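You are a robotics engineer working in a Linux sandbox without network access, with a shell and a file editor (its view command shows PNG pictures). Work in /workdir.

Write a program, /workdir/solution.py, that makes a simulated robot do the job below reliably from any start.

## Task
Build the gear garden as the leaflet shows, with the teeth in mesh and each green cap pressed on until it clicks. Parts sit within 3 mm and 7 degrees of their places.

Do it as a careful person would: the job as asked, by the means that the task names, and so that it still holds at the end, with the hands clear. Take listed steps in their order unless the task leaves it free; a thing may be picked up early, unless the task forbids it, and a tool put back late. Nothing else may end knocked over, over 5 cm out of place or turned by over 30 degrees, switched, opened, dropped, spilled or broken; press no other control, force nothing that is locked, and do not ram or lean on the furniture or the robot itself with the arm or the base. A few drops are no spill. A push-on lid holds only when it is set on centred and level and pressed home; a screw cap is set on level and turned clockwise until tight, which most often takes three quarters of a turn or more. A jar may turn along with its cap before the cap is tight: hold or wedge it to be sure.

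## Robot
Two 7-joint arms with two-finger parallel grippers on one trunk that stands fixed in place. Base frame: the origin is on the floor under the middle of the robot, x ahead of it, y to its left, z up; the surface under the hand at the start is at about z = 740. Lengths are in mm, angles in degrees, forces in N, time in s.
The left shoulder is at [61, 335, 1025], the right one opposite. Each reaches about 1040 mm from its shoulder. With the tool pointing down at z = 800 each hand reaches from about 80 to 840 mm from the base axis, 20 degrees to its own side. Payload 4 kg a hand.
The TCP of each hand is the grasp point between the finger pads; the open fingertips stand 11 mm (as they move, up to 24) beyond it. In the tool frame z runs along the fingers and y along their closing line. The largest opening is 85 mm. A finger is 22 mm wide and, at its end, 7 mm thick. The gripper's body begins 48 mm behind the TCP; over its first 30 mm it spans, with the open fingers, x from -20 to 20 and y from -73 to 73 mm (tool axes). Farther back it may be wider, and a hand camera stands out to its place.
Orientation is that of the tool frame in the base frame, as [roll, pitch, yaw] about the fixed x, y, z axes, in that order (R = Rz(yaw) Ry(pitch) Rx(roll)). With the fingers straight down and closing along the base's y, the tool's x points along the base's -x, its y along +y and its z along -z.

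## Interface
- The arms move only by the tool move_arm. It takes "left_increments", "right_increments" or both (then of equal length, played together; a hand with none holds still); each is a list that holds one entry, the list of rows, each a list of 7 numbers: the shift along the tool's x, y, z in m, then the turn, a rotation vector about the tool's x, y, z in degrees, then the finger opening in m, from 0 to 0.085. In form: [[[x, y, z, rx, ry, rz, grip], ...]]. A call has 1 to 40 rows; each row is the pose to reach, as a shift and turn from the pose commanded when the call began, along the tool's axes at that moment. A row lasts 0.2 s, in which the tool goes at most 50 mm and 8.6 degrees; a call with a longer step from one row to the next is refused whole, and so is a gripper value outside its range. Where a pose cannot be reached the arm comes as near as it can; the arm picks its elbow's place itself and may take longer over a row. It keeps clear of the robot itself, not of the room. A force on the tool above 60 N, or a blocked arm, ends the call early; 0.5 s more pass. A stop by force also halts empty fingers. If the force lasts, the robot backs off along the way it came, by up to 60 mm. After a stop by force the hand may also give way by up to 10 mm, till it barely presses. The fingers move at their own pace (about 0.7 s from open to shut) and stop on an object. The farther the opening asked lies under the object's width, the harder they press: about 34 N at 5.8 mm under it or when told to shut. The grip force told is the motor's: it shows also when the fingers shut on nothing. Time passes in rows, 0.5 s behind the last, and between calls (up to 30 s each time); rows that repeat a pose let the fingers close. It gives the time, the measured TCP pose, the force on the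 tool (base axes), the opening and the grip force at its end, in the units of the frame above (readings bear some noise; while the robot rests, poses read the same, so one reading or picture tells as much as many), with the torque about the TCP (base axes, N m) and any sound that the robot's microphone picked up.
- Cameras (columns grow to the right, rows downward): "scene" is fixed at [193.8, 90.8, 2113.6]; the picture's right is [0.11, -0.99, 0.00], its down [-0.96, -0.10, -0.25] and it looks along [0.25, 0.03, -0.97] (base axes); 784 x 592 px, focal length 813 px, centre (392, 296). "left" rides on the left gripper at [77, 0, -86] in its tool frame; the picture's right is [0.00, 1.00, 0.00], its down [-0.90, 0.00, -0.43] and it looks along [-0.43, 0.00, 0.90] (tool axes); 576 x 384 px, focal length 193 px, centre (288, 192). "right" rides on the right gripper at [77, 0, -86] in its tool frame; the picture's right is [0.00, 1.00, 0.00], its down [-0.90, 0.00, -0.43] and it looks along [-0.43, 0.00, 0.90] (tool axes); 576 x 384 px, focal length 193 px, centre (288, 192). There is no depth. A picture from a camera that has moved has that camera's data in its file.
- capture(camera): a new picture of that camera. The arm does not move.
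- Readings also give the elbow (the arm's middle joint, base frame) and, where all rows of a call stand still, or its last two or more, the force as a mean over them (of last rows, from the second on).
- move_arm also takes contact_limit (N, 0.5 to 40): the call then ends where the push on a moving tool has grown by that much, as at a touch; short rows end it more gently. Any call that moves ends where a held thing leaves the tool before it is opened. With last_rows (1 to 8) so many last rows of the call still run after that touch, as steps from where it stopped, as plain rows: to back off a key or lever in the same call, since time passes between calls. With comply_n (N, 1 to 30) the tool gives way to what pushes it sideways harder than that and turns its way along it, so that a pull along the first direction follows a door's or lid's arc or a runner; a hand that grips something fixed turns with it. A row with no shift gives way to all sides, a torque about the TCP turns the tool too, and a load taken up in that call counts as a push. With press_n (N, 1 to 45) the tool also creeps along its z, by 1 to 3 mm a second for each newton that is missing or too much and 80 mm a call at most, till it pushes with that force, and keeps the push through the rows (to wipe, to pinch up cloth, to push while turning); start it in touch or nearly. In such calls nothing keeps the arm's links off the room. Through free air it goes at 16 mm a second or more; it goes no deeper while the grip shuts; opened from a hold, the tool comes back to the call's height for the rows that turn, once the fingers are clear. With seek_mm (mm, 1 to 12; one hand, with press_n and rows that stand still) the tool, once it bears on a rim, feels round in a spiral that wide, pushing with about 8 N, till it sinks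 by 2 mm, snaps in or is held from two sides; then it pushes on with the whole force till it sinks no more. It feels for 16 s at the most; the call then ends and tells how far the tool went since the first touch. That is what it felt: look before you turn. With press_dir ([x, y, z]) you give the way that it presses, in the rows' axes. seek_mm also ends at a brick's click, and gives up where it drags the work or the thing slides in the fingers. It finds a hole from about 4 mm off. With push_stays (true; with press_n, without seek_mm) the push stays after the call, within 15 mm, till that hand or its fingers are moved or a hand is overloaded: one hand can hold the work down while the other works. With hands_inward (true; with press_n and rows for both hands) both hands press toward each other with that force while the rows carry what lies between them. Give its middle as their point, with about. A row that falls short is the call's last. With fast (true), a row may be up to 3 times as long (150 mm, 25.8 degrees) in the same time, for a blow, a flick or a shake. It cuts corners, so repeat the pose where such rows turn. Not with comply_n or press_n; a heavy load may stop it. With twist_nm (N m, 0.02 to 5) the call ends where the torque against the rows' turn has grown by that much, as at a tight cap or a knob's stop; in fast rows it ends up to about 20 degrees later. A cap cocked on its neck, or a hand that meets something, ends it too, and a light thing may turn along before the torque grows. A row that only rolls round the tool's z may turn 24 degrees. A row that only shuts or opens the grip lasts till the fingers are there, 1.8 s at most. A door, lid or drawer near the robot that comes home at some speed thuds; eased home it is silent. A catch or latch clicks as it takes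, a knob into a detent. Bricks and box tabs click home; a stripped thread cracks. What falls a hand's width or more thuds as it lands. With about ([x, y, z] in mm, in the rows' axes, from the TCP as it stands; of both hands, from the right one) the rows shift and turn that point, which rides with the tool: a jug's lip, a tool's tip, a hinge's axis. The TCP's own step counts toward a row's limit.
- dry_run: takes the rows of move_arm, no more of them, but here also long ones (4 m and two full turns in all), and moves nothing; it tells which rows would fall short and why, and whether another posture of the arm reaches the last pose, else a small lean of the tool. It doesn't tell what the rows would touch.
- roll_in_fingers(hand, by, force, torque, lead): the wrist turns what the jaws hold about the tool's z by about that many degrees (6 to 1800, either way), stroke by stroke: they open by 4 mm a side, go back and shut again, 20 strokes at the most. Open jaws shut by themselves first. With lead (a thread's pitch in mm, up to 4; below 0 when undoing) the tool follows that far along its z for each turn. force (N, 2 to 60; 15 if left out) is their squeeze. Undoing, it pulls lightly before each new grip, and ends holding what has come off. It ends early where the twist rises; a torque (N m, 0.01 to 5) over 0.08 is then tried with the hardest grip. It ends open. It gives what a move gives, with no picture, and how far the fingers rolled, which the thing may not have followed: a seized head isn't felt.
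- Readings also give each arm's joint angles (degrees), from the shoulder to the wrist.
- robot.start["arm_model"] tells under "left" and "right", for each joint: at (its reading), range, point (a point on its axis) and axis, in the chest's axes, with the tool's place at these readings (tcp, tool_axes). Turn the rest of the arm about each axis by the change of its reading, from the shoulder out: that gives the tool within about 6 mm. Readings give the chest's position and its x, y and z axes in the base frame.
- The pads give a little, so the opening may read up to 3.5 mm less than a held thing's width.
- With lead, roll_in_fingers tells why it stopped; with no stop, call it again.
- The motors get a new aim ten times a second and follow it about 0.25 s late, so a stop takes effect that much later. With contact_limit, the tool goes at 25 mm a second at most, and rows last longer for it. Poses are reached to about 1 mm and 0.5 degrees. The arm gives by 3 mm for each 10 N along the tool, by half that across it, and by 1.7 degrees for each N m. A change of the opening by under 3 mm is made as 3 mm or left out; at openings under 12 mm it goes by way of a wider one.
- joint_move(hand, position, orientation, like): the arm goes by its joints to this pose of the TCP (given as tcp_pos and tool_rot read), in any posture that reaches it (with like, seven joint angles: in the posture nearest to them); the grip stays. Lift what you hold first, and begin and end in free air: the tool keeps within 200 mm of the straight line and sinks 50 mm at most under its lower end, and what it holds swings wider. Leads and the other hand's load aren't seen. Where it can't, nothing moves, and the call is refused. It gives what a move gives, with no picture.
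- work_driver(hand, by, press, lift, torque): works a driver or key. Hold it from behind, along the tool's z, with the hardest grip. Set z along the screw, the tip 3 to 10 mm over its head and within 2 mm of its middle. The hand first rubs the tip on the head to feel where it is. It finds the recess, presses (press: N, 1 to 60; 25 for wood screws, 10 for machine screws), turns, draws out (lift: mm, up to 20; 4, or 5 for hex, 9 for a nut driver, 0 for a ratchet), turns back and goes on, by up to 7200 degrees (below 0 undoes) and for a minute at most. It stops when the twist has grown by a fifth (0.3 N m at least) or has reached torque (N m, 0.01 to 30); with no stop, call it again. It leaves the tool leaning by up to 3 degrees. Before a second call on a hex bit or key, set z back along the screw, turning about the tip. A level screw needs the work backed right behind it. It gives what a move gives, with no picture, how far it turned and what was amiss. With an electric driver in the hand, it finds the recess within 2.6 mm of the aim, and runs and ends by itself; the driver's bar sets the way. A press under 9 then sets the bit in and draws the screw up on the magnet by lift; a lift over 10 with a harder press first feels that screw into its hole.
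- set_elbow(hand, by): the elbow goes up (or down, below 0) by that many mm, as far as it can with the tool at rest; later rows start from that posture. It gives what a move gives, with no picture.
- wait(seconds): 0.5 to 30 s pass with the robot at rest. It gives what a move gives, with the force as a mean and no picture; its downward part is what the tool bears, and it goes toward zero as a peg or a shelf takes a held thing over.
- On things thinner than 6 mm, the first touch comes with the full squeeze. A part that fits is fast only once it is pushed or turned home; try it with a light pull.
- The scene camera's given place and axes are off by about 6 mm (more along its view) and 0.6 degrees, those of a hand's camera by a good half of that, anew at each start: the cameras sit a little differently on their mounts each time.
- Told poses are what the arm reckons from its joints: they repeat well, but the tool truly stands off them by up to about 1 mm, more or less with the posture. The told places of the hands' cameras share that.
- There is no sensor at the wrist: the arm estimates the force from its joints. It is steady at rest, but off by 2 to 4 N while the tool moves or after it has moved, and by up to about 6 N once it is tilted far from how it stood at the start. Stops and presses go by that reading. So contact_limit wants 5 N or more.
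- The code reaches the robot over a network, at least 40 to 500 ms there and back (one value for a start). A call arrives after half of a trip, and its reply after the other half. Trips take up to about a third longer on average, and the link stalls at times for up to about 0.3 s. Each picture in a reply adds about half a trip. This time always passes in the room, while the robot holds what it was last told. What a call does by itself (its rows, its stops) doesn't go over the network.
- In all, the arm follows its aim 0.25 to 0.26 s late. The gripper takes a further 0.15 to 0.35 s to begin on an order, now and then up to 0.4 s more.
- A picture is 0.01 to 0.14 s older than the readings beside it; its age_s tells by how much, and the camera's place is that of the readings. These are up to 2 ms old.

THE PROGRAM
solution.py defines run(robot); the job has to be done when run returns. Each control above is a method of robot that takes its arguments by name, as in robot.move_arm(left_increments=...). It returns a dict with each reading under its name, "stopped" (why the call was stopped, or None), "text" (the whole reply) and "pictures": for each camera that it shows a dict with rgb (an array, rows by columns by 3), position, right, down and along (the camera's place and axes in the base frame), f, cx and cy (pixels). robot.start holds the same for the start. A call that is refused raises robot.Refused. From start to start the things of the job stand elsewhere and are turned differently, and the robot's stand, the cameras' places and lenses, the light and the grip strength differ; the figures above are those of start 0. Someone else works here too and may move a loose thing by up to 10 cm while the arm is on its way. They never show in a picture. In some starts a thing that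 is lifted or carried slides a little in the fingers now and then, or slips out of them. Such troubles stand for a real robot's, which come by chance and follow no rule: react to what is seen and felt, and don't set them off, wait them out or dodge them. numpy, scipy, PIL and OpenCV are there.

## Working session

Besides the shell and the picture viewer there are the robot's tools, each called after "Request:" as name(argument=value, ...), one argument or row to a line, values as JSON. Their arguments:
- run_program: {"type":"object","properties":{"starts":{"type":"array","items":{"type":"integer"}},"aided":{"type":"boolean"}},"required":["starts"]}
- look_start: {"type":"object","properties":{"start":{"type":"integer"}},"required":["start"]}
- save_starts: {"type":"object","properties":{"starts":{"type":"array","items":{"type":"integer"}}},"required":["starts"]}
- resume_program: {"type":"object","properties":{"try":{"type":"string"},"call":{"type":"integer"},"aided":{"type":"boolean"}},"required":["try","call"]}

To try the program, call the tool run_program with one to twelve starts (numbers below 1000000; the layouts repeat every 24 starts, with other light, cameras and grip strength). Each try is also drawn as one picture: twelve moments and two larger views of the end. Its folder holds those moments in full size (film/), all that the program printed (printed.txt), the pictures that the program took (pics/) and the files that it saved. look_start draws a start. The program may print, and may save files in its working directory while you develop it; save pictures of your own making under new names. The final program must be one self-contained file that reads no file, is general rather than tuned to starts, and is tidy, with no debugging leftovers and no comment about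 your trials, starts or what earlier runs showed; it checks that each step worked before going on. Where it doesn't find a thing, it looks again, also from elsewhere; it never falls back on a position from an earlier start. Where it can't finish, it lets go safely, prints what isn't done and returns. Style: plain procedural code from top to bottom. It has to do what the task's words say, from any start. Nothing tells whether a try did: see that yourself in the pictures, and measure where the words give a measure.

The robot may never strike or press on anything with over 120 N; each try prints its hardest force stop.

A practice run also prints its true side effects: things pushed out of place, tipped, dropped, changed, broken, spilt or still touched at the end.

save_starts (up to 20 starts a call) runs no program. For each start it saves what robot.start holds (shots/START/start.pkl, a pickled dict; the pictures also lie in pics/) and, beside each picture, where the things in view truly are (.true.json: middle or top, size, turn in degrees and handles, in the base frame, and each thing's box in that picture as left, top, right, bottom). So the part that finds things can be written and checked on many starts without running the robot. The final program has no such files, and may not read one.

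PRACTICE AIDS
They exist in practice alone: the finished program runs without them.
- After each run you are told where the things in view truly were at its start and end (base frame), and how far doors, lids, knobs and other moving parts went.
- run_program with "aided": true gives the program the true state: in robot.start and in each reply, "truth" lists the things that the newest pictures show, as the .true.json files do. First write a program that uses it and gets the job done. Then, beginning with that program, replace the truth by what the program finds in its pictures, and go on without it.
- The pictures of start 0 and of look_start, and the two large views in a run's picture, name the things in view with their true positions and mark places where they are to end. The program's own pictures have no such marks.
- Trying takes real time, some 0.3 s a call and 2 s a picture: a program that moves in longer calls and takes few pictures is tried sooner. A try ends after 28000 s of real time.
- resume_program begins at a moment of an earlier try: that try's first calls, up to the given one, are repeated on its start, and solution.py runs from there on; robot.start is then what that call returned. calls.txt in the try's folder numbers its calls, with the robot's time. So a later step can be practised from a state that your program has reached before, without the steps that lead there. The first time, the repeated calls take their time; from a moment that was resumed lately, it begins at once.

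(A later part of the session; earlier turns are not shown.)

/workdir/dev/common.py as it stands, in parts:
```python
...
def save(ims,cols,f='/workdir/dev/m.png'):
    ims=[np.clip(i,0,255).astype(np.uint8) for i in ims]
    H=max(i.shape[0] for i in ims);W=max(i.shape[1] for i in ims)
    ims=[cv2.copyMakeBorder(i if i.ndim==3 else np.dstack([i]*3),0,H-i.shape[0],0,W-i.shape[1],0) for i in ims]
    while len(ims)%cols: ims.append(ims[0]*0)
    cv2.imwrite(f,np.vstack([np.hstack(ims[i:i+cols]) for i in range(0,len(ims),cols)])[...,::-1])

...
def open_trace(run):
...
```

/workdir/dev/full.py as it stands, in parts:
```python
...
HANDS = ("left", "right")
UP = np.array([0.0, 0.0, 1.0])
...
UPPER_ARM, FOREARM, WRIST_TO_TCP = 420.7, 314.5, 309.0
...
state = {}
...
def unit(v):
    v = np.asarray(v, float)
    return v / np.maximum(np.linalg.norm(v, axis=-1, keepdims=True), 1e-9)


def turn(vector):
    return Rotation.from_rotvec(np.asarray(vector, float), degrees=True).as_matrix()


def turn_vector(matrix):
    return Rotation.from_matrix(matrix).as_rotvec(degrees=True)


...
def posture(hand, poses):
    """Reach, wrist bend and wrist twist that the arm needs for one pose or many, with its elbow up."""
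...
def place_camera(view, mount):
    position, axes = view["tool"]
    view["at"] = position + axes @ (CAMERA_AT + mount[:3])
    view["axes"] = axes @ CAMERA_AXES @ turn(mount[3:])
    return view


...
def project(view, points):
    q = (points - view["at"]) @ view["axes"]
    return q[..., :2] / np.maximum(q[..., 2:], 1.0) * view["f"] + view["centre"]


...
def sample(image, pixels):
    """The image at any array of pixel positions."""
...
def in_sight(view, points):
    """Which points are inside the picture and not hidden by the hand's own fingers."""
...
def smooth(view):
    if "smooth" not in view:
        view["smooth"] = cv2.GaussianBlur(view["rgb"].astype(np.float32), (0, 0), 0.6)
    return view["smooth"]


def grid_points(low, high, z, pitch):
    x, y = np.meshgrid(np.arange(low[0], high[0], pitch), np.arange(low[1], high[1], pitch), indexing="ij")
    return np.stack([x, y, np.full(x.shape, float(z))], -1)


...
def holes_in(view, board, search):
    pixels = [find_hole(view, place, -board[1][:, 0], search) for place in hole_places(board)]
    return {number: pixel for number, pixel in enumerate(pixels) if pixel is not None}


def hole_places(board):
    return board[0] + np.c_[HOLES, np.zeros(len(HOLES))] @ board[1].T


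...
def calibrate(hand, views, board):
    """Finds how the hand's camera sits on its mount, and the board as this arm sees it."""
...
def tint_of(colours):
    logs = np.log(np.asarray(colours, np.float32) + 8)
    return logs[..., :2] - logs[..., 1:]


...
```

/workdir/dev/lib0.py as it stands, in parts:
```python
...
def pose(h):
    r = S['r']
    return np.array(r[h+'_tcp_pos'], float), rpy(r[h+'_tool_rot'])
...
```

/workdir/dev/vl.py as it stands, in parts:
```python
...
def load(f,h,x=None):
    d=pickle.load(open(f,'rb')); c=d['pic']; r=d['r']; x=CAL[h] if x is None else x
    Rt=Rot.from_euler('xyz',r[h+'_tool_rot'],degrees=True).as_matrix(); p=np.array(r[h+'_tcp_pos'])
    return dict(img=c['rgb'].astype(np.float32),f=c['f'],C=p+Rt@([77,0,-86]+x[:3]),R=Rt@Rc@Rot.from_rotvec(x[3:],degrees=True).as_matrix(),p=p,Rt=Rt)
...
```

View /workdir/dev/m.png

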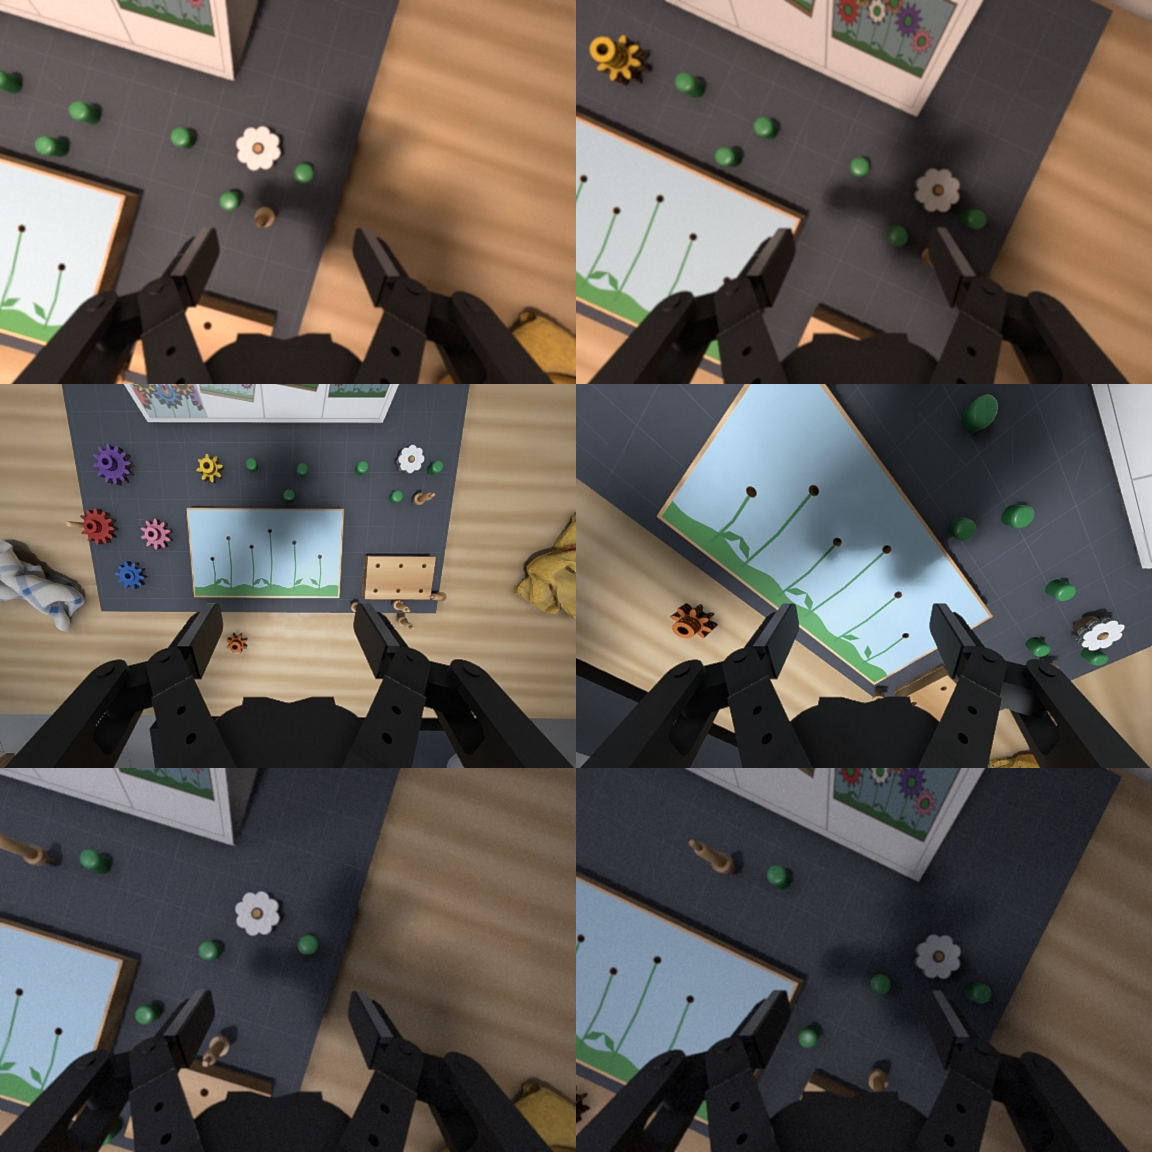

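```bash
cd /workdir/dev && cat > t62.py <<'E'
from common import *
for f in sorted(glob.glob('/workdir/runs/0[23]*/trace.pkl')):
    run=f.split('/')[3]
    if run[:3] in('028','029') or run<'026': continue
    V=open_trace(run)
    for h in HANDS:
        vs=[v for v in V[1:38] if v['hand']==h][:9]; b=state[h]['board']
        sky=b[0]+grid_points((50,-125),(70,126),0,10.).reshape(-1,3)@b[1].T
        mat=b[0]+grid_points((110,-200),(190,201),-22,10.).reshape(-1,3)@b[1].T
        o=[]
        for pts in (sky,mat):
            c=np.concatenate([sample(smooth(v),project(v,pts))[in_sight(v,pts)] for v in vs])
            per=[np.median(sample(smooth(v),project(v,pts))[in_sight(v,pts)][:,1]) for v in vs if in_sight(v,pts).sum()>10]
            o.append('%s t%s (%d-%d)'%(np.median(c,0).round().astype(int),np.median(tint_of(c),0),min(per),max(per)))
        print(run,h[0],*o)
E
timeout 500 python t62.py
```

```text
027_start29 l [177 218 247] t[-0.2  -0.12] (173-245) [ 90  99 112] t[-0.09 -0.13] (54-109)
027_start29 r [157 188 214] t[-0.18 -0.13] (105-214) [67 72 84] t[-0.07 -0.14] (56-74)
027_start38 l [159 191 211] t[-0.17 -0.1 ] (157-212) [73 77 84] t[-0.05 -0.1 ] (59-85)
027_start38 r [151 173 189] t[-0.14 -0.09] (114-188) [61 61 67] t[-0.02 -0.09] (45-68)
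027_start42 l [148 182 219] t[-0.2  -0.17] (150-208) [70 76 90] t[-0.08 -0.17] (59-80)
027_start42 r [176 200 229] t[-0.12 -0.14] (123-219) [76 77 89] t[-0.01 -0.14] (54-80)
027_start48 l [164 191 213] t[-0.14 -0.1 ] (148-223) [76 78 85] t[-0.03 -0.1 ] (51-87)
027_start48 r [153 173 194] t[-0.12 -0.11] (112-200) [64 65 73] t[-0.02 -0.12] (51-71)
027_start57 l [178 205 227] t[-0.14 -0.1 ] (155-242) [80 83 91] t[-0.03 -0.11] (50-94)
027_start57 r [162 184 208] t[-0.12 -0.12] (152-202) [69 69 79] t[-0.01 -0.12] (58-78)
027_start67 l [153 182 216] t[-0.16 -0.16] (132-212) [76 80 97] t[-0.05 -0.18] (45-86)
027_start67 r [175 217 253] t[-0.21 -0.15] (106-236) [ 75  84 105] t[-0.1  -0.21] (52-88)
030_start72 l [142 163 184] t[-0.13 -0.12] (131-190) [61 63 71] t[-0.02 -0.12] (48-74)
030_start72 r [164 196 227] t[-0.17 -0.14] (125-210) [69 74 86] t[-0.07 -0.15] (53-76)
030_start77 l [159 192 220] t[-0.18 -0.15] (149-216) [ 79  85 101] t[-0.07 -0.17] (48-93)
030_start77 r [189 220 237] t[-0.16 -0.08] (120-253) [ 83  88 103] t[-0.06 -0.14] (70-96)
030_start81 l [162 191 207] t[-0.16 -0.13] (142-220) [69 75 86] t[-0.06 -0.15] (46-95)
030_start81 r [209 238 255] t[-0.13 -0.06] (172-254) [ 90  95 109] t[-0.04 -0.14] (83-101)
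030_start86 l [167 193 235] t[-0.14 -0.19] (157-219) [ 84  86 106] t[-0.03 -0.2 ] (53-91)
030_start86 r [177 206 237] t[-0.15 -0.14] (129-221) [76 80 94] t[-0.05 -0.15] (58-81)
030_start90 l [171 190 210] t[-0.1 -0.1] (164-207) [76 74 80] t[ 0.02 -0.09] (60-78)
030_start90 r [157 171 184] t[-0.09 -0.08] (130-184) [65 62 66] t[ 0.04 -0.07] (55-65)
030_start91 l [168 199 229] t[-0.17 -0.14] (182-223) [73 77 88] t[-0.05 -0.14] (68-81)
030_start91 r [161 184 211] t[-0.13 -0.14] (131-209) [65 66 77] t[-0.02 -0.14] (48-72)
031_start73 l [162 193 223] t[-0.17 -0.13] (151-231) [73 78 89] t[-0.06 -0.13] (54-90)
031_start73 r [180 200 222] t[-0.1 -0.1] (134-246) [78 77 86] t[ 0.01 -0.11] (64-93)
031_start74 l [156 185 206] t[-0.17 -0.1 ] (115-233) [76 82 87] t[-0.06 -0.1 ] (43-93)
031_start74 r [199 203 205] t[-0.02 -0.01] (102-250) [86 79 77] t[ 0.09 -0.  ] (60-87)
031_start75 l [152 182 207] t[-0.18 -0.12] (140-209) [72 78 86] t[-0.07 -0.12] (46-89)
031_start75 r [144 173 194] t[-0.18 -0.12] (95-186) [61 66 74] t[-0.07 -0.12] (43-71)
031_start76 l [198 227 246] t[-0.14 -0.1 ] (171-254) [ 92  94 103] t[-0.03 -0.11] (77-106)
031_start76 r [195 224 248] t[-0.13 -0.1 ] (141-238) [85 86 94] t[-0.03 -0.11] (71-93)
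031_start79 l [170 196 215] t[-0.14 -0.09] (171-209) [72 72 76] t[-0.02 -0.08] (64-79)
031_start79 r [186 206 217] t[-0.1  -0.05] (147-240) [79 77 79] t[ 0.02 -0.04] (67-82)
031_start80 l [142 172 200] t[-0.18 -0.14] (132-201) [67 73 85] t[-0.07 -0.14] (48-82)
031_start80 r [127 149 171] t[-0.16 -0.13] (85-165) [51 54 63] t[-0.04 -0.14] (35-57)
031_start82 l [167 198 232] t[-0.17 -0.16] (178-214) [68 72 86] t[-0.05 -0.16] (69-78)
031_start82 r [162 193 223] t[-0.16 -0.14] (161-226) [66 70 81] t[-0.05 -0.14] (56-80)
031_start83 l [170 205 240] t[-0.17 -0.16] (143-237) [ 84  91 107] t[-0.06 -0.17] (48-97)
031_start83 r [166 200 237] t[-0.18 -0.16] (107-223) [73 80 96] t[-0.07 -0.18] (56-88)
```

```bash
cd /workdir/dev && cat > t63.py <<'E'
from common import *
V=open_trace('031_start80')
vs=V[22:30]; b=state['left']['board']
for m in (np.zeros(6),state['right']['mount']):
    print([list(holes_in(place_camera(v,m),b if not m.any() else state['right']['board'],12)) for v in vs])
import full
full.least_squares_=full.least_squares
def ls(f,x,**k):
    r=full.least_squares_(f,x,**k); print(r.x,len(r.fun),np.median(abs(r.fun)), np.round(r.fun[-42:-6],1)); return r
full.least_squares=ls
print(calibrate('right',vs,b))
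rm=[v['rgb'] for v in vs]; save([cv2.resize(r,None,fx=.75,fy=.75) for r in rm],3)
E
rm -f m.png; timeout 500 python t63.py
```

```text
[[0, 1, 2, 3, 4, 5], [3, 4, 5], [0, 1, 2, 3, 4, 5], [1, 2, 3, 4, 5], [5], [0, 1, 2, 3, 4, 5], [0, 1, 2, 3, 4, 5], [3, 4, 5]]
[[0, 1, 2, 3, 4, 5], [3, 4, 5], [0, 1, 2, 3, 4, 5], [1, 2, 3, 4, 5], [5], [1, 2, 3, 4, 5], [1, 2, 3, 4, 5], [2, 3, 4, 5]]
[ -5.2    3.67  -4.46   1.24   0.23  -1.1  595.04 166.67 774.14   0.49] 114 0.11817684020101638 [-0. -0. -0. -0. -0. -0.  0.  0.  0.  0.  0.  0.  0.  0.  0.  0.  0.  0.  0.  0.  0.  0.  0.  0.  0.  0.  0.  0.  0.  0.  0.  0.  0.  0.  0.  0.]
[ -5.55   3.6   -4.51   1.33   0.25  -1.08 595.06 166.64 774.23   0.47] 112 0.1346035794059901 [-0. -0. -0. -0. -0. -0. -0.  0.  0.  0.  0.  0.  0. -0. -0. -0. -0. -0. -0. -0. -0. -0. -0. -0. -0. -0. -0. -0. -0. -0.  0.  0.  0.  0.  0.  0.]
[ -5.51   0.89  -2.63   1.3    1.11  -2.46 592.87 166.33 772.57   1.82] 112 0.47237258929255355 [-0.4 -0.3 -0.3 -0.2 -0.   0.3 -3.6  0.1  0.1  0.2  0.1  0.8  1.5 -1.5  0.2  0.5 -0.3 -0.2 -4.5 -0.1 -0.5 -1.7 -3.  -4.3 -4.  -1.6 -0.  -0.   0.5  0.9  5.   5.6  5.9  6.2  6.4  6.6]
(array([592.87, 166.33, 772.57]), array([[ 1.  , -0.03,  0.  ],
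       [ 0.03,  1.  ,  0.  ],
       [ 0.  ,  0.  ,  1.  ]]))
```

View /workdir/dev/m.png

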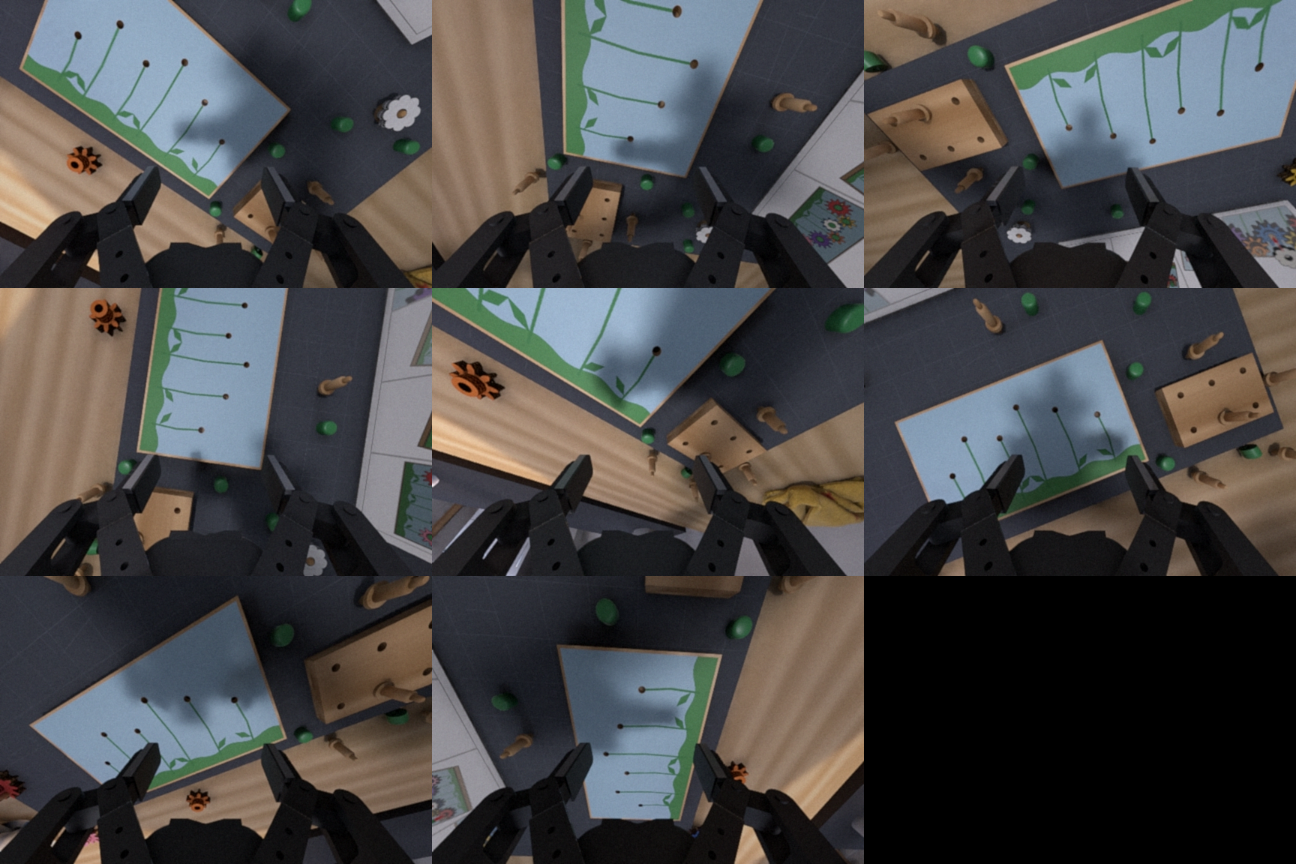

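```bash
cd /workdir/dev && cat > t63.py <<'E'
from common import *
import full
full.least_squares_=full.least_squares
R=[]
def ls(f,x,**k):
    r=full.least_squares_(f,x,**k); R.append(r); return r
full.least_squares=ls
for f in sorted(glob.glob('/workdir/runs/03*/trace.pkl')):
    run=f.split('/')[3]
    V=open_trace(run); b=state['left']['board']
    for h in HANDS:
        vs=[v for v in V[2:38] if v['hand']==h][:8]; R.clear(); calibrate(h,vs,b)
        r=R[1]; n=len(r.fun)-42; J=r.jac; sd=np.sqrt(np.diag(np.linalg.inv(J.T@J)))*.2
        print(run[4:],h[0],r.x[:6],'z%.1f'%r.x[8],'n',n//2,'med %.2f'%np.median(abs(r.fun[:n])),'| d',(R[2].x-r.x)[[0,1,2,3,4,5,8]],'med %.2f %.2f'%(np.median(abs(R[2].fun[:-42])),np.median(abs(R[2].fun[-42:-6]))))
print(sd)
E
timeout 500 python t63.py
```

```text
start72 l [ 1.75 -1.92 -1.93 -0.21  0.54 -0.22] z771.4 n 44 med 0.09 | d [ 0.05 -0.17  0.54 -0.03  0.06 -0.06 -0.38] med 0.11 0.16
start72 r [-2.52  3.77  1.85 -0.06 -0.24 -0.76] z771.8 n 38 med 0.16 | d [ 0.31 -0.04  0.26 -0.1  -0.04  0.27 -0.17] med 0.19 0.22
start77 l [-0.15 -2.44 -0.61 -0.29 -0.2   0.1 ] z771.1 n 42 med 0.09 | d [-0.22 -0.82 -0.22  0.08  0.24  0.01  0.17] med 0.14 0.16
start77 r [ 2.48  0.92  0.56 -0.2   0.21 -0.42] z771.3 n 37 med 0.18 | d [-0.41 -0.15 -0.67  0.13  0.01  0.14  0.53] med 0.19 0.25
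start81 l [-2.21  0.16 -4.7  -0.12 -0.14 -0.78] z770.4 n 42 med 0.13 | d [-0.21  0.13 -0.57  0.08 -0.12  0.5   0.41] med 0.14 0.17
start81 r [-2.31  4.53  1.34  0.19  0.09  0.44] z771.2 n 32 med 0.11 | d [ 0.35 -0.27 -0.28 -0.08  0.05 -0.02  0.3 ] med 0.16 0.19
start86 l [-1.85  3.43  5.32  0.11  0.05 -0.11] z770.9 n 45 med 0.15 | d [-0.1  -0.56  0.39  0.02  0.17 -0.09 -0.31] med 0.14 0.17
start86 r [ 2.74 -0.78  1.57 -0.28  0.22 -0.14] z769.8 n 37 med 0.13 | d [-0.36 -0.03 -1.16  0.14 -0.01  0.02  0.89] med 0.18 0.15
start90 l [-5.95  6.36  2.06 -0.03 -0.35  0.1 ] z771.2 n 40 med 0.09 | d [ 0.02 -0.79  0.81 -0.03  0.24 -0.06 -0.52] med 0.11 0.10
start90 r [-1.01  1.33 -2.21  0.27 -0.13 -0.02] z771.4 n 37 med 0.10 | d [ 0.32 -0.02  0.68 -0.11 -0.02  0.2  -0.51] med 0.12 0.21
start91 l [ 4.39 -2.12 -3.32 -0.47 -0.66  0.41] z770.9 n 45 med 0.11 | d [-0.3  -0.9  -0.6   0.09  0.34 -0.58  0.43] med 0.16 0.12
start91 r [-1.01  3.26  1.19 -0.    0.05  0.43] z771.5 n 38 med 0.12 | d [ 0.37 -0.22 -1.11 -0.05  0.13 -0.42  0.78] med 0.15 0.16
start73 l [-3.75 -4.17  3.52 -0.02 -0.28  0.25] z770.8 n 42 med 0.12 | d [-0.07 -0.28  0.61  0.    0.07  0.07 -0.45] med 0.16 0.22
start73 r [ 0.78  0.97 -4.34  0.1   0.27 -0.12] z771.9 n 36 med 0.17 | d [ 0.24 -0.09 -0.38 -0.05  0.02 -0.    0.32] med 0.19 0.15
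start74 l [-0.97  0.16 -4.48 -0.   -0.04 -0.15] z771.1 n 42 med 0.13 | d [-0.37 -0.43  0.15  0.1   0.09  0.21 -0.1 ] med 0.13 0.16
start74 r [ 2.47  1.3   1.18 -0.34 -0.09  0.21] z770.1 n 38 med 0.12 | d [-0.09  0.26 -0.36  0.05 -0.02 -0.22  0.28] med 0.13 0.32
start75 l [-0.88  0.21  3.33 -0.55  0.19  0.18] z770.6 n 43 med 0.12 | d [ 0.03  0.34 -0.49  0.   -0.1  -0.03  0.38] med 0.11 0.13
start75 r [-2.42  1.97 -0.46 -0.1   0.15  0.09] z771.5 n 37 med 0.10 | d [ 0.18  0.12  0.28 -0.06 -0.01 -0.09 -0.24] med 0.10 0.18
start76 l [ 0.56  1.77 -4.21 -0.22  0.08  0.03] z770.2 n 44 med 0.13 | d [-0.54 -0.46 -0.31  0.17  0.2  -0.44  0.15] med 0.13 0.13
start76 r [ 1.48 -2.02 -0.22 -0.06  0.17 -0.05] z771.1 n 37 med 0.11 | d [ 0.24 -0.21 -0.08 -0.06  0.06 -0.07  0.04] med 0.09 0.19
start79 l [-1.77 -0.52  6.81 -0.12  0.24  0.03] z771.3 n 43 med 0.11 | d [ 0.32  0.02 -0.1  -0.09 -0.01 -0.01  0.12] med 0.13 0.17
start79 r [ 3.19  2.06 -6.35  0.14 -0.16  0.01] z771.3 n 38 med 0.12 | d [ 0.81 -0.3   0.77 -0.24  0.09 -0.13 -0.61] med 0.17 0.20
start80 l [ 0.72  4.54 -4.7   0.3   0.16 -0.13] z770.9 n 44 med 0.11 | d [ 0.07 -0.01  0.3  -0.03 -0.01  0.04 -0.21] med 0.12 0.13
start80 r [-5.55  3.6  -4.51  1.33  0.25 -1.08] z774.2 n 35 med 0.31 | d [ 0.04 -2.71  1.88 -0.04  0.86 -1.39 -1.66] med 0.62 0.50
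start82 l [-0.4  -1.57 -3.08 -0.36 -0.01  0.18] z771.0 n 42 med 0.14 | d [-0.42 -0.57 -0.01  0.12  0.19 -0.13 -0.06] med 0.14 0.12
start82 r [ 5.57  2.32 -6.25  0.04  0.2   0.03] z770.4 n 39 med 0.13 | d [-0.02 -0.2  -0.8   0.04  0.07 -0.12  0.58] med 0.15 0.15
start83 l [-1.72  0.03  2.27  0.18 -0.24 -0.2 ] z770.8 n 44 med 0.09 | d [-0.48 -0.15  0.02  0.14  0.03  0.09 -0.09] med 0.12 0.19
start83 r [-1.74  1.06 -0.85  0.12  0.28  0.13] z771.5 n 37 med 0.09 | d [ 0.08 -0.31 -0.15 -0.02  0.08 -0.07  0.09] med 0.11 0.10
[0.18 0.14 0.25 0.06 0.04 0.09 0.13 0.05 0.22 0.09]
```

```bash
cd /workdir/dev && cat > t64.py <<'E'
from common import *
V=open_trace('031_start80'); b=state['left']['board']
vs=V[22:30]
print([v['f'] for v in vs[:2]], V[2]['f'])
S=[(v,holes_in(place_camera(v,np.zeros(6)),b,12)) for v in vs]
S=[(v,list(f),np.array(list(f.values()))) for v,f in S]
def res(x,ex,S):
    holes=hole_places((x[6:9],turn(UP*x[9]))); out=[]
    for v,n,seen in S:
        p=project(place_camera(v,x[:6]),holes[n]); d=p-v['centre']; r2=(d**2).sum(1,keepdims=True)/v['f']**2
        out.append(v['centre']+ex[2:4]+d*(1+ex[0]+ex[1]*r2)-seen)
    return out
x0=np.r_[np.zeros(6),b[0],0]
for name,mask in (('none',[0,0,0,0]),('f',[1,0,0,0]),('k',[0,1,0,0]),('fk',[1,1,0,0]),('all',[1,1,1,1])):
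    r=least_squares(lambda x:np.r_[np.concatenate(res(x[:10],x[10:]*mask,S)).ravel(),x[10:]*1e-3],np.r_[x0,0,0,0,0],loss='cauchy',f_scale=.6)
    print(name,r.x[:10],np.round(r.x[10:],4).tolist(),np.median(abs(r.fun)))
    if name=='none':
        for (v,n,_),e in zip(S,res(r.x[:10],np.zeros(4),S)): print('  ',n,e.round(1).tolist())
E
timeout 500 python t64.py
```

```text
[193.3, 193.3] 193.3
none [ -5.23   3.67  -4.5    1.25   0.23  -1.12 595.01 166.68 774.17   0.51] [0.0, 0.0, 0.0, 0.0] 0.28804445537242884
   [0, 1, 2, 3, 4, 5] [[-0.1, 0.2], [-0.1, 0.9], [-1.1, -0.1], [-1.4, -0.0], [-1.5, -0.5], [-1.4, -0.3]]
   [3, 4, 5] [[-0.1, 0.3], [0.1, -0.2], [0.1, 0.1]]
   [0, 1, 2, 3, 4, 5] [[-0.1, 0.9], [0.4, 0.8], [0.1, 0.6], [0.2, 0.8], [-0.1, 0.4], [-0.1, 0.2]]
   [1, 2, 3, 4, 5] [[-0.6, -1.2], [-0.3, -2.0], [-0.0, -2.2], [0.1, -2.4], [0.1, -2.0]]
   [5] [[-0.2, -0.2]]
   [0, 1, 2, 3, 4, 5] [[-0.0, -0.0], [1.4, -0.1], [1.0, 0.0], [1.5, 0.5], [0.6, 0.3], [-0.2, 0.3]]
   [0, 1, 2, 3, 4, 5] [[-1.6, 0.8], [-0.3, -0.2], [-0.1, -0.1], [0.6, -0.7], [0.4, -0.5], [-0.0, -0.4]]
   [3, 4, 5] [[0.1, 0.1], [0.3, -0.6], [0.3, -0.7]]
f [ -7.71   3.44  -0.85   1.46   0.3   -1.01 595.18 166.67 774.64   0.39] [-0.0273, 0.0, 0.0, 0.0] 0.24888302162831621
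k [ -5.56   3.62  -4.85   1.37   0.23  -1.01 595.18 166.65 774.11   0.43] [0.0, 0.0022, 0.0, 0.0] 0.323108318521939
fk [ -7.69   3.43  -1.19   1.49   0.29  -0.97 595.23 166.66 774.61   0.37] [-0.0258, 0.0007, 0.0, 0.0] 0.2598070497850671
all [ -7.38   4.28   0.2    1.48   0.35  -1.17 594.98 166.69 774.68   0.53] [-0.0316, -0.0006, 1.0024, -0.758] 0.26227049316071316
```

```bash
cd /workdir && ls runs/031_start80/ runs/031_start80/pics | head -30; ls runs/031_start80/pics | wc -l; grep -n "" runs/031_start80/calls.txt | sed -n '95,150p' | cut -c1-150
```

```text
runs/031_start80/:
calls.txt
film
film.png
log.txt
pics
printed.txt
solution.py
trace.pkl

runs/031_start80/pics:
000_left.json
000_left.png
000_right.json
000_right.png
000_scene.json
000_scene.png
007_left.json
007_left.png
011_left.json
011_left.png
014_left.json
014_left.png
018_left.json
018_left.png
021_left.json
021_left.png
025_left.json
025_left.png
028_left.json
1710
95:95 89.5 s move_arm
96:96 89.6 s capture
97:97 89.8 s dry_run
98:98 92.6 s move_arm
99:99 92.7 s capture
100:100 92.9 s dry_run
101:101 94.6 s move_arm
102:102 94.7 s capture
103:103 94.9 s dry_run
104:104 97.5 s move_arm
105:105 97.6 s capture
106:106 98.2 s dry_run
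107:107 98.4 s dry_run
108:108 102.8 s move_arm
109:109 102.9 s capture
110:110 103.1 s dry_run
111:111 103.2 s dry_run
112:112 104.8 s move_arm
113:113 104.9 s capture
114:114 105.1 s dry_run
115:115 105.2 s dry_run
116:116 107.0 s move_arm
117:117 107.1 s capture
118:118 107.3 s dry_run
119:119 107.4 s dry_run
120:120 108.8 s move_arm
121:121 108.9 s capture
122:122 109.1 s dry_run
123:123 109.2 s dry_run
124:124 111.0 s move_arm
125:125 111.1 s capture
126:126 111.3 s dry_run
127:127 111.4 s dry_run
128:128 113.0 s move_arm
129:129 113.1 s capture
130:130 113.3 s dry_run
131:131 113.4 s dry_run
132:132 115.2 s move_arm
133:133 115.3 s capture
134:134 115.5 s dry_run
135:135 115.6 s dry_run
136:136 117.4 s move_arm
137:137 117.5 s capture
138:138 147.7 s dry_run
139:139 150.3 s move_arm
140:140 151.7 s joint_move
141:141 151.8 s dry_run
142:142 151.9 s dry_run
143:143 152.1 s dry_run
144:144 153.9 s move_arm
145:145 154.0 s capture
146:146 155.3 s move_arm
147:147 155.4 s dry_run
148:148 157.0 s move_arm
149:149 157.1 s capture
150:150 160.6 s dry_run
```

```bash
cd /workdir/dev && cat ../runs/031_start80/pics/096_right.json; echo; cat > t65.py <<'E'
from common import *
V=open_trace('031_start80')
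J=sorted(glob.glob('/workdir/runs/031_start80/pics/*.json'),key=lambda f:int(f.split('/')[-1].split('_')[0]))
J=[f for f in J if '/000_' not in f and 'true' not in f]
for i in range(1,38):
    j=json.load(open(J[i-1])); v=place_camera(V[i],np.zeros(6))
    k=[k for k in j if 'pos' in k][0]
    A=np.c_[j['right'],j['down'],j['along']]
    print(i,J[i-1].split('/')[-1],np.array(j[k])-v['at'],turn_vector(A@v['axes'].T),j.get('age_s'),np.round(posture(v['hand'],v['tool'])))
E
timeout 100 python t65.py; sed -n '66,97p' ../runs/031_start80/calls.txt | tr '\n' ';'
```

```text
{"position": [623.8, 101.6, 962.2], "right": [0.6119, -0.7909, -0.0051], "down": [-0.7618, -0.5912, 0.2648], "along": [-0.2124, -0.1581, -0.9643], "f": 193.3, "cx": 288.0, "cy": 192.0, "age_s": 0.026}
1 007_left.json [-0.08  0.76 -0.52] [-0.04  0.04 -0.06] 0.033 [573.  64. -29.]
2 011_left.json [-0.19  0.32 -0.46] [ 0.04  0.05 -0.09] 0.046 [516.  42.   0.]
3 014_left.json [-0.51  0.16 -0.23] [-0.02 -0.02 -0.15] 0.049 [588.  60. -67.]
4 018_left.json [-0.1   0.25 -0.57] [ 0.02 -0.01 -0.1 ] 0.052 [ 612.   63. -126.]
5 021_left.json [-0.02  0.28 -0.6 ] [-0.    0.05 -0.02] 0.022 [ 527.   49. -101.]
6 025_left.json [0.04 0.64 0.05] [ 0.08  0.01 -0.03] 0.026 [674.  89.   0.]
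7 028_left.json [-0.11  0.77 -0.58] [ 0.    0.03 -0.  ] 0.052 [528.  49. 100.]
8 031_left.json [ 0.05  0.71 -0.4 ] [-0.01 -0.03 -0.12] 0.031 [589.  60.  67.]
9 035_left.json [0.5  0.76 0.  ] [ 0.05  0.03 -0.02] 0.024 [611.  63. 127.]
10 040_left.json [-0.19  0.48 -0.28] [ 0.   -0.03 -0.15] 0.045 [559.  28.  -0.]
11 044_left.json [ 0.05  0.28 -0.37] [ 0.06  0.02 -0.09] 0.047 [473.  36.  -0.]
12 048_left.json [-0.61  0.51 -0.25] [ 0.05  0.07 -0.11] 0.026 [347.  24.  -0.]
13 053_left.json [-0.25  0.32 -0.35] [ 0.01  0.07 -0.08] 0.049 [438.  33.   0.]
14 057_left.json [-0.33  0.49  0.22] [ 0.02 -0.01 -0.04] 0.038 [529.  24.   0.]
15 061_left.json [-0.14  0.9  -0.48] [ 0.01  0.07 -0.02] 0.04 [518.  23.  -1.]
16 066_left.json [ 0.13  0.8  -0.46] [ 0.02  0.02 -0.07] 0.026 [423.  31.   0.]
17 070_left.json [-0.33  1.03 -0.56] [ 0.01  0.05 -0.04] 0.048 [438.  33.  -0.]
18 074_left.json [-0.33  0.88  0.13] [ 0.03 -0.06 -0.02] 0.05 [530.  25.   0.]
19 079_left.json [-0.16  0.8  -0.44] [-0.03  0.04 -0.09] 0.026 [558.  28.  -0.]
20 083_left.json [-0.22  0.62 -0.38] [-0.04  0.01 -0.04] 0.028 [472.  36.   0.]
21 087_left.json [ 0.29  0.75 -0.28] [ 0.03  0.09 -0.06] 0.031 [345.  24.  -1.]
22 096_right.json [-0.96 -0.26  0.73] [ 0.02 -0.03 -0.12] 0.026 [618.  55.  -1.]
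23 099_right.json [-0.63 -0.51  0.47] [-0.03 -0.02 -0.16] 0.04 [693.  78. -67.]
24 103_right.json [-0.54 -0.42  0.57] [ 0.07  0.07 -0.14] 0.023 [ 696.   79. -126.]
25 106_right.json [-0.72 -0.27  0.16] [-0.04  0.02 -0.02] 0.026 [626.  59. -89.]
26 110_right.json [-0.47  0.19  0.26] [-0.01  0.02 -0.06] 0.02 [692.  93.  -0.]
27 113_right.json [-0.83  0.02 -0.08] [-0.    0.09 -0.04] 0.033 [629.  60.  89.]
28 117_right.json [-0.66 -0.52  0.24] [ 0.06 -0.   -0.15] 0.039 [694.  79.  67.]
29 120_right.json [-0.61  0.03  0.3 ] [ 0.05 -0.04 -0.06] 0.042 [696.  79. 127.]
30 125_right.json [-0.81 -0.22  0.32] [ 0.06  0.08 -0.13] 0.028 [386.  27.  -0.]
31 129_right.json [-0.94  0.1   0.64] [ 0.02 -0.08 -0.07] 0.037 [508.  40.   0.]
32 133_right.json [-0.99 -0.24  0.59] [ 0.03 -0.02 -0.09] 0.019 [589.  33.  -1.]
33 138_right.json [-1.24  0.42  0.09] [-0.05  0.01 -0.08] 0.021 [547.  26.  -0.]
34 142_right.json [-0.69 -0.56  0.44] [ 0.04  0.01 -0.16] 0.044 [461.  35.   0.]
35 146_right.json [-0.92 -0.34  0.32] [ 0.02  0.03 -0.05] 0.036 [328.  22.   1.]
36 151_right.json [-1.   -0.1   0.44] [-0.02 -0.08 -0.07] 0.035 [433.  32.  -1.]
37 155_right.json [-0.84 -0.42  0.29] [ 0.04 -0.02 -0.11] 0.038 [528.  24.  -1.]
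66 63.0 s dry_run;67 63.1 s dry_run;68 64.6 s move_arm;69 64.7 s capture;70 64.9 s dry_run;71 65.0 s dry_run;72 66.8 s move_arm;73 66.9 s capture;74 67.1 s dry_run;75 67.2 s dry_run;76 68.8 s move_arm;77 68.9 s capture;78 69.1 s dry_run;79 72.1 s move_arm;80 72.9 s joint_move;81 73.0 s dry_run;82 76.7 s move_arm;83 77.7 s move_arm;84 77.8 s capture;85 77.9 s dry_run;86 80.5 s move_arm;87 80.7 s capture;88 80.8 s dry_run;89 83.2 s move_arm;90 83.3 s capture;91 83.5 s dry_run;92 86.3 s move_arm;93 86.5 s capture;94 86.7 s dry_run;95 89.5 s move_arm;96 89.6 s capture;97 89.8 s dry_run;
```

```bash
cd /workdir/dev && cat > t64.py <<'E'
from common import *
V=open_trace('031_start80'); b=state['left']['board']
idx=[i for i in range(1,420) if V[i]['hand']=='right' and V[i]['gap']>80]
S=[(i,V[i],holes_in(place_camera(V[i],np.zeros(6)),b,10)) for i in idx]
S=[(i,v,list(f),np.array(list(f.values()))) for i,v,f in S if len(f)>0]
def res(x,S):
    holes=hole_places((x[6:9],turn(UP*x[9])))
    return [project(place_camera(v,x[:6]),holes[n])-seen for i,v,n,seen in S]
x0=np.r_[np.zeros(6),b[0],0]
r=least_squares(lambda x:np.concatenate(res(np.r_[x,b[0],0.1],S)).ravel(),x0[:6],loss='cauchy',f_scale=.6)
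print(r.x,np.median(abs(r.fun)))
for (i,v,n,_),e in list(zip(S,res(np.r_[r.x,b[0],.1],S)))[:45]: print(i,n,e.mean(0).round(1),e.std(0).round(1),v['tool'][0].round(),np.round(posture('right',v['tool'])))
E
timeout 500 python t64.py
```

```text
[-2.99  5.08  1.25  0.12 -0.34 -0.94] 0.5275672531547855
22 [0, 1, 2, 3, 4, 5] [-0.5  0.1] [0.1 0.2] [576.  65. 863.] [618.  55.  -1.]
23 [3, 4, 5] [-0.3  0.3] [0.3 0.1] [608.  64. 851.] [693.  78. -67.]
24 [0, 1, 2, 3, 4, 5] [ 1.1 -0.4] [2.2 0.5] [610.  67. 852.] [ 696.   79. -126.]
25 [1, 2, 3, 4, 5] [ 0.2 -1.6] [0.4 1.1] [610.  32. 855.] [626.  59. -89.]
26 [5] [ 0.3 -1.3] [0. 0.] [532.  31. 858.] [692.  93.  -0.]
27 [0, 1, 2, 3, 4, 5] [2.8 0.4] [0.7 0.5] [552. 108. 854.] [629.  60.  89.]
28 [0, 1, 2, 3, 4, 5] [ 1.6 -1.4] [0.4 0.2] [582.  97. 851.] [694.  79.  67.]
29 [3, 4, 5] [ 1.  -2.4] [0.2 0.4] [586.  98. 852.] [696.  79. 127.]
31 [5] [-1.6 -0.5] [0. 0.] [523. -56. 857.] [508.  40.   0.]
32 [2, 3, 4] [-1.7 -0. ] [0.2 0.2] [700. -38. 854.] [589.  33.  -1.]
33 [4] [-1.5  0.1] [0. 0.] [ 698. -145.  855.] [547.  26.  -0.]
34 [5] [-0.6  0.3] [0. 0.] [ 517. -156.  857.] [461.  35.   0.]
40 [4, 5] [0.4 0.5] [0.5 0.2] [549. -70. 851.] [573.  58.  28.]
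41 [0, 1, 2, 3, 4, 5] [0.9 0.1] [0.3 0.1] [548.  50. 851.] [640.  68.  38.]
44 [0, 1, 2, 3, 4] [ 0.3 -0.8] [0.2 0.3] [663. -35. 852.] [690.  78.  26.]
45 [3] [-0.2 -0.2] [0. 0.] [ 724. -135.  853.] [709.  83.  17.]
46 [4, 5] [-0.3  0.2] [0.2 0.2] [ 653. -118.  852.] [648.  69.  20.]
47 [0, 1, 2, 3, 4] [ 0.4 -0.1] [0.2 0.2] [634.   2. 851.] [681.  76.  30.]
50 [5] [0.5 0.4] [0. 0.] [ 560. -135.  852.] [558.  56.  22.]
51 [4, 5] [0.8 0. ] [0.6 0.3] [520. -35. 851.] [567.  57.  33.]
52 [5] [1.2 1.5] [0. 0.] [ 504. -119.  852.] [514.  50.  26.]
59 [5] [0.7 0.5] [0. 0.] [ 538. -129.  853.] [539.  53.  23.]
60 [3, 4, 5] [0.7 0.5] [0.8 0.3] [538. -29. 852.] [585.  59.  33.]
66 [5] [-1.4 -0.4] [0. 0.] [522. -56. 856.] [506.  40.  -0.]
67 [2, 3, 4] [-1.4  0.4] [0.1 0.1] [700. -38. 854.] [588.  32.  -0.]
68 [4] [-1.5 -0. ] [0. 0.] [ 698. -144.  855.] [549.  27.   0.]
69 [5] [-0.3  1. ] [0. 0.] [ 518. -157.  857.] [461.  35.   0.]
86 [2, 3, 4, 5] [-0.1  0.1] [0.2 0.2] [672. -95. 852.] [673.  74.  22.]
92 [4] [-0.2 -1.9] [0. 0.] [521.  10. 852.] [593.  60. -45.]
106 [0, 2, 3] [0.  0.4] [0.  0.1] [574. 127. 854.] [651.  59.  -0.]
107 [2, 3] [-1.   0.5] [0.  0.1] [567.  14. 854.] [576.  47. -10.]
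139 [2, 3] [-0.9  0. ] [0. 0.] [700. -38. 855.] [588.  32.  -1.]
172 [2, 3] [-0.4 -0.4] [0. 0.] [628.  -1. 857.] [621.  54.   0.]
178 [2, 3] [-1.1  0.3] [0. 0.] [700. -39. 854.] [587.  32.   0.]
229 [2, 3] [-0.7 -0.2] [0.1 0.1] [700. -38. 854.] [588.  32.  -0.]
292 [2] [-1.4 -0.8] [0. 0.] [701. -38. 854.] [589.  32.   0.]
332 [2] [-1.5 -0.8] [0. 0.] [701. -39. 854.] [588.  32.  -0.]
370 [2] [-0.8 -0.8] [0. 0.] [700. -38. 854.] [588.  32.   0.]
412 [2] [-1.6 -1. ] [0. 0.] [700. -39. 854.] [588.  32.   0.]
```

```bash
cd /workdir/dev && head -8 ../runs/031_start80/calls.txt; ls ../runs/031_start80/film; cat > t66.py <<'E'
from common import *
d=pickle.load(open('/workdir/runs/031_start80/trace.pkl','rb'))
print(d['start']['text'][:1500])
d=pickle.load(open('/workdir/runs/031_start79/trace.pkl','rb'))
print(d['start']['text'][:900])
E
timeout 100 python t66.py
```

```text
1 7.2 s joint_move
2 14.5 s joint_move
3 14.6 s dry_run
4 17.8 s move_arm
5 17.9 s capture
6 18.2 s dry_run
7 20.0 s move_arm
8 20.1 s capture
00_0s.png
01_52s.png
02_103s.png
03_275s.png
04_430s.png
05_662s.png
06_916s.png
07_1138s.png
08_1410s.png
09_1923s.png
10_2371s.png
11_2870s.png
time: 0.0
left_tcp_pos: [500.0, 213.2, 1031.1]
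left_tool_rot: [180.0, 0.0, 180.0]
left_force: [0.0, 0.0, 0.0]
left_ft_torque: [0.0, 0.0, 0.0]
left_finger_gap: 85.2
left_gripper_force: 0.0
left_joint angles: [-6.8, 24.4, -32.7, 82.4, 13.2, 77.1, 153.4]
left_elbow: [229.1, 356.8, 1409.1]
right_tcp_pos: [514.7, -271.8, 1004.0]
right_tool_rot: [-179.9, 0.1, 179.6]
right_force: [0.0, 0.0, 0.0]
right_ft_torque: [0.0, 0.0, 0.0]
right_finger_gap: 85.2
right_gripper_force: 0.1
right_joint angles: [-25.5, 31.8, -53.8, 85.0, 26.1, 76.3, 149.2]
right_elbow: [253.2, -431.0, 1385.0]
chest position: [-0.1, 0.0, 1024.8]
chest axes: [[1.0, 0.0, 0.0], [0.0, 1.0, 0.0], [0.0, 0.0, 1.0]]
time: 0.0
left_tcp_pos: [417.7, 192.8, 1080.8]
left_tool_rot: [180.0, 0.0, -179.9]
left_force: [0.0, 0.0, 0.0]
left_ft_torque: [0.0, 0.0, 0.0]
left_finger_gap: 85.0
left_gripper_force: 0.3
left_joint angles: [-2.4, 11.9, -29.0, 88.2, 5.8, 81.3, 152.9]
left_elbow: [142.8, 339.9, 1437.1]
right_tcp_pos: [490.9, -232.9, 1063.4]
right_tool_rot: [-180.0, 0.0, 180.0]
right_force: [0.0, 0.0, 0.0]
right_ft_torque: [0.0, 0.0, 0.0]
right_finger_gap: 85.0
right_gripper_force: 0.0
right_joint angles: [-26.6, 32.0, -67.8, 79.8, 29.5, 87.3, 140.8]
right_elbow: [251.0, -435.8, 1385.0]
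chest position: [0.0, 0.1, 1024.8]
chest axes: [[1.0, 0.0004, 0.0], [-0.0004, 1.0, 0.0], [0.0, 0.0, 1.0]]
```

View /workdir/runs/031_start80/film.png

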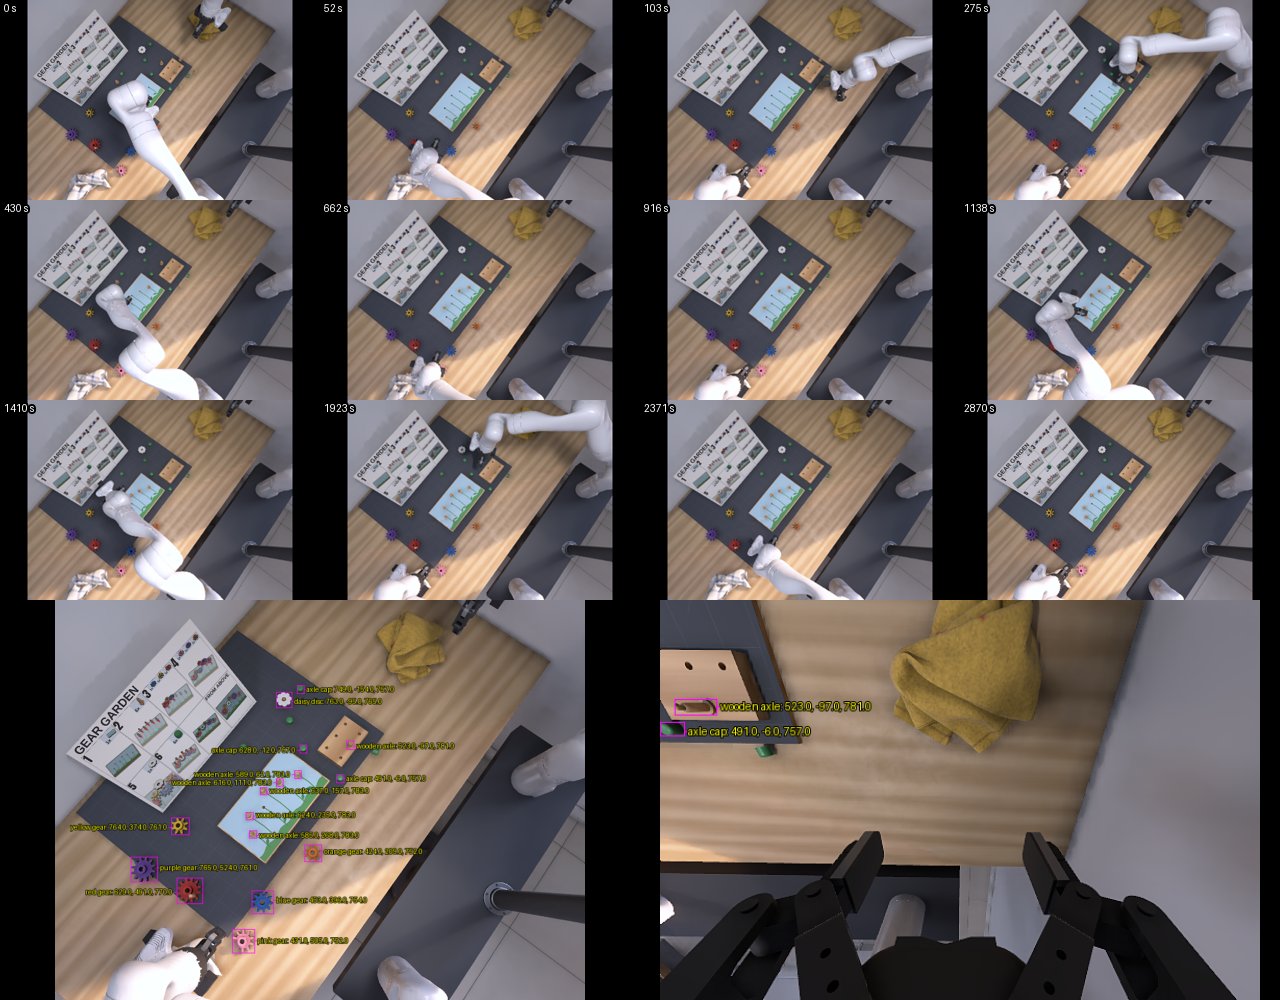

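```bash
cd /workdir/dev && cat > t67.py <<'E'
from common import *
run=sys.argv[1]; hand=sys.argv[2]
V=open_trace(run); b=state['left']['board']
am=state['robot'].start['arm_model'][hand]
if len(sys.argv)>3: print({k:np.round(v,2).tolist() for k,v in am.items()})
def joints(pose):
    z=pose[1][:,2]; w=pose[0]-WRIST_TO_TCP*z; s=state[hand]['shoulder']; line=w-s; span=np.linalg.norm(line); along=unit(line)
    ahead=(UPPER_ARM**2-FOREARM**2+span**2)/(2*span); e=s+ahead*along+np.sqrt(UPPER_ARM**2-ahead**2)*unit(UP-along[2]*along)
    a1=np.array(am['axis'][0],float); u=unit(e-s); f=unit(w-e)
    return [(s,a1),(s,unit(np.cross(a1,u))),(s,u),(e,unit(np.cross(u,f))),(w,f),(w,unit(np.cross(f,z)))]
idx=[i for i in range(1,min(len(V),420)) if V[i]['hand']==hand and V[i]['gap']>80]
S=[(i,V[i],holes_in(place_camera(V[i],np.zeros(6)),b,10)) for i in idx]
S=[(i,v,list(f),np.array(list(f.values())),joints(v['tool'])) for i,v,f in S if len(f)>0]
def res(x,S):
    holes=hole_places((x[6:9],turn(UP*x[9]))); out=[]
    for i,v,n,seen,J in S:
        p,R=v['tool']; w=sum(d*a for d,(c,a) in zip(x[10:16],J)); t=sum(np.radians(d)*np.cross(a,p-c) for d,(c,a) in zip(x[10:16],J))
        out.append(project(place_camera(dict(v,tool=(p+t,turn(w)@R)),x[:6]),holes[n])-seen)
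    return out
x0=np.r_[np.zeros(6),b[0],0,np.zeros(6)]
for sd in (1e-4,.1,1):
    r=least_squares(lambda x:np.r_[np.concatenate(res(x,S)).ravel(),x[10:]/sd*.2,(x[6:9]-b[0])*.3],x0,loss='cauchy',f_scale=.6)
    print(len(S),r.x,'%.3f %.3f'%(np.median(abs(r.fun)),np.percentile(abs(r.fun),90)))
E
timeout 500 python t67.py 031_start80 right 1;timeout 500 python t67.py 031_start80 left; timeout 500 python t67.py 031_start74 right
```

```text
101 [  0.57   4.9   -4.71   0.36   0.04  -0.07 595.03 165.43 770.9    0.1   -0.     0.     0.    -0.     0.    -0.  ] 0.155 0.394
101 [  0.63   4.85  -4.72   0.34   0.05  -0.08 595.31 165.39 771.3    0.1    0.01   0.04   0.    -0.01   0.01   0.01] 0.159 0.397
101 [  0.63   4.85  -4.71   0.34   0.06  -0.08 595.3  165.36 771.32   0.1    0.01   0.05   0.    -0.01   0.01   0.01] 0.158 0.395
49 [  2.25   1.01   0.75  -0.27   0.04  -0.06 594.65 165.72 770.58   0.07  -0.    -0.    -0.    -0.    -0.    -0.  ] 0.160 0.474
49 [  2.15   1.29   0.9   -0.23  -0.02  -0.02 595.05 165.42 771.29   0.02  -0.    -0.08   0.     0.01  -0.07   0.03] 0.156 0.406
49 [  2.14   1.29   0.89  -0.23  -0.02  -0.02 595.06 165.41 771.38   0.02  -0.    -0.09   0.     0.01  -0.07   0.03] 0.155 0.402Traceback (most recent call last):
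  File "/workdir/dev/t67.py", line 5, in <module>
    if len(sys.argv)>3: print({k:np.round(v,2).tolist() for k,v in am.items()})
                                 ~~~~~~~~^^^^^
    return _wrapfunc(a, 'round', decimals=decimals, out=out)
    return _wrapit(obj, method, *args, **kwds)
    result = getattr(arr, method)(*args, **kwds)
numpy._core._exceptions._UFuncOutputCastingError: Cannot cast ufunc 'multiply' output from dtype('float64') to dtype('bool') with casting rule 'same_kind'
```

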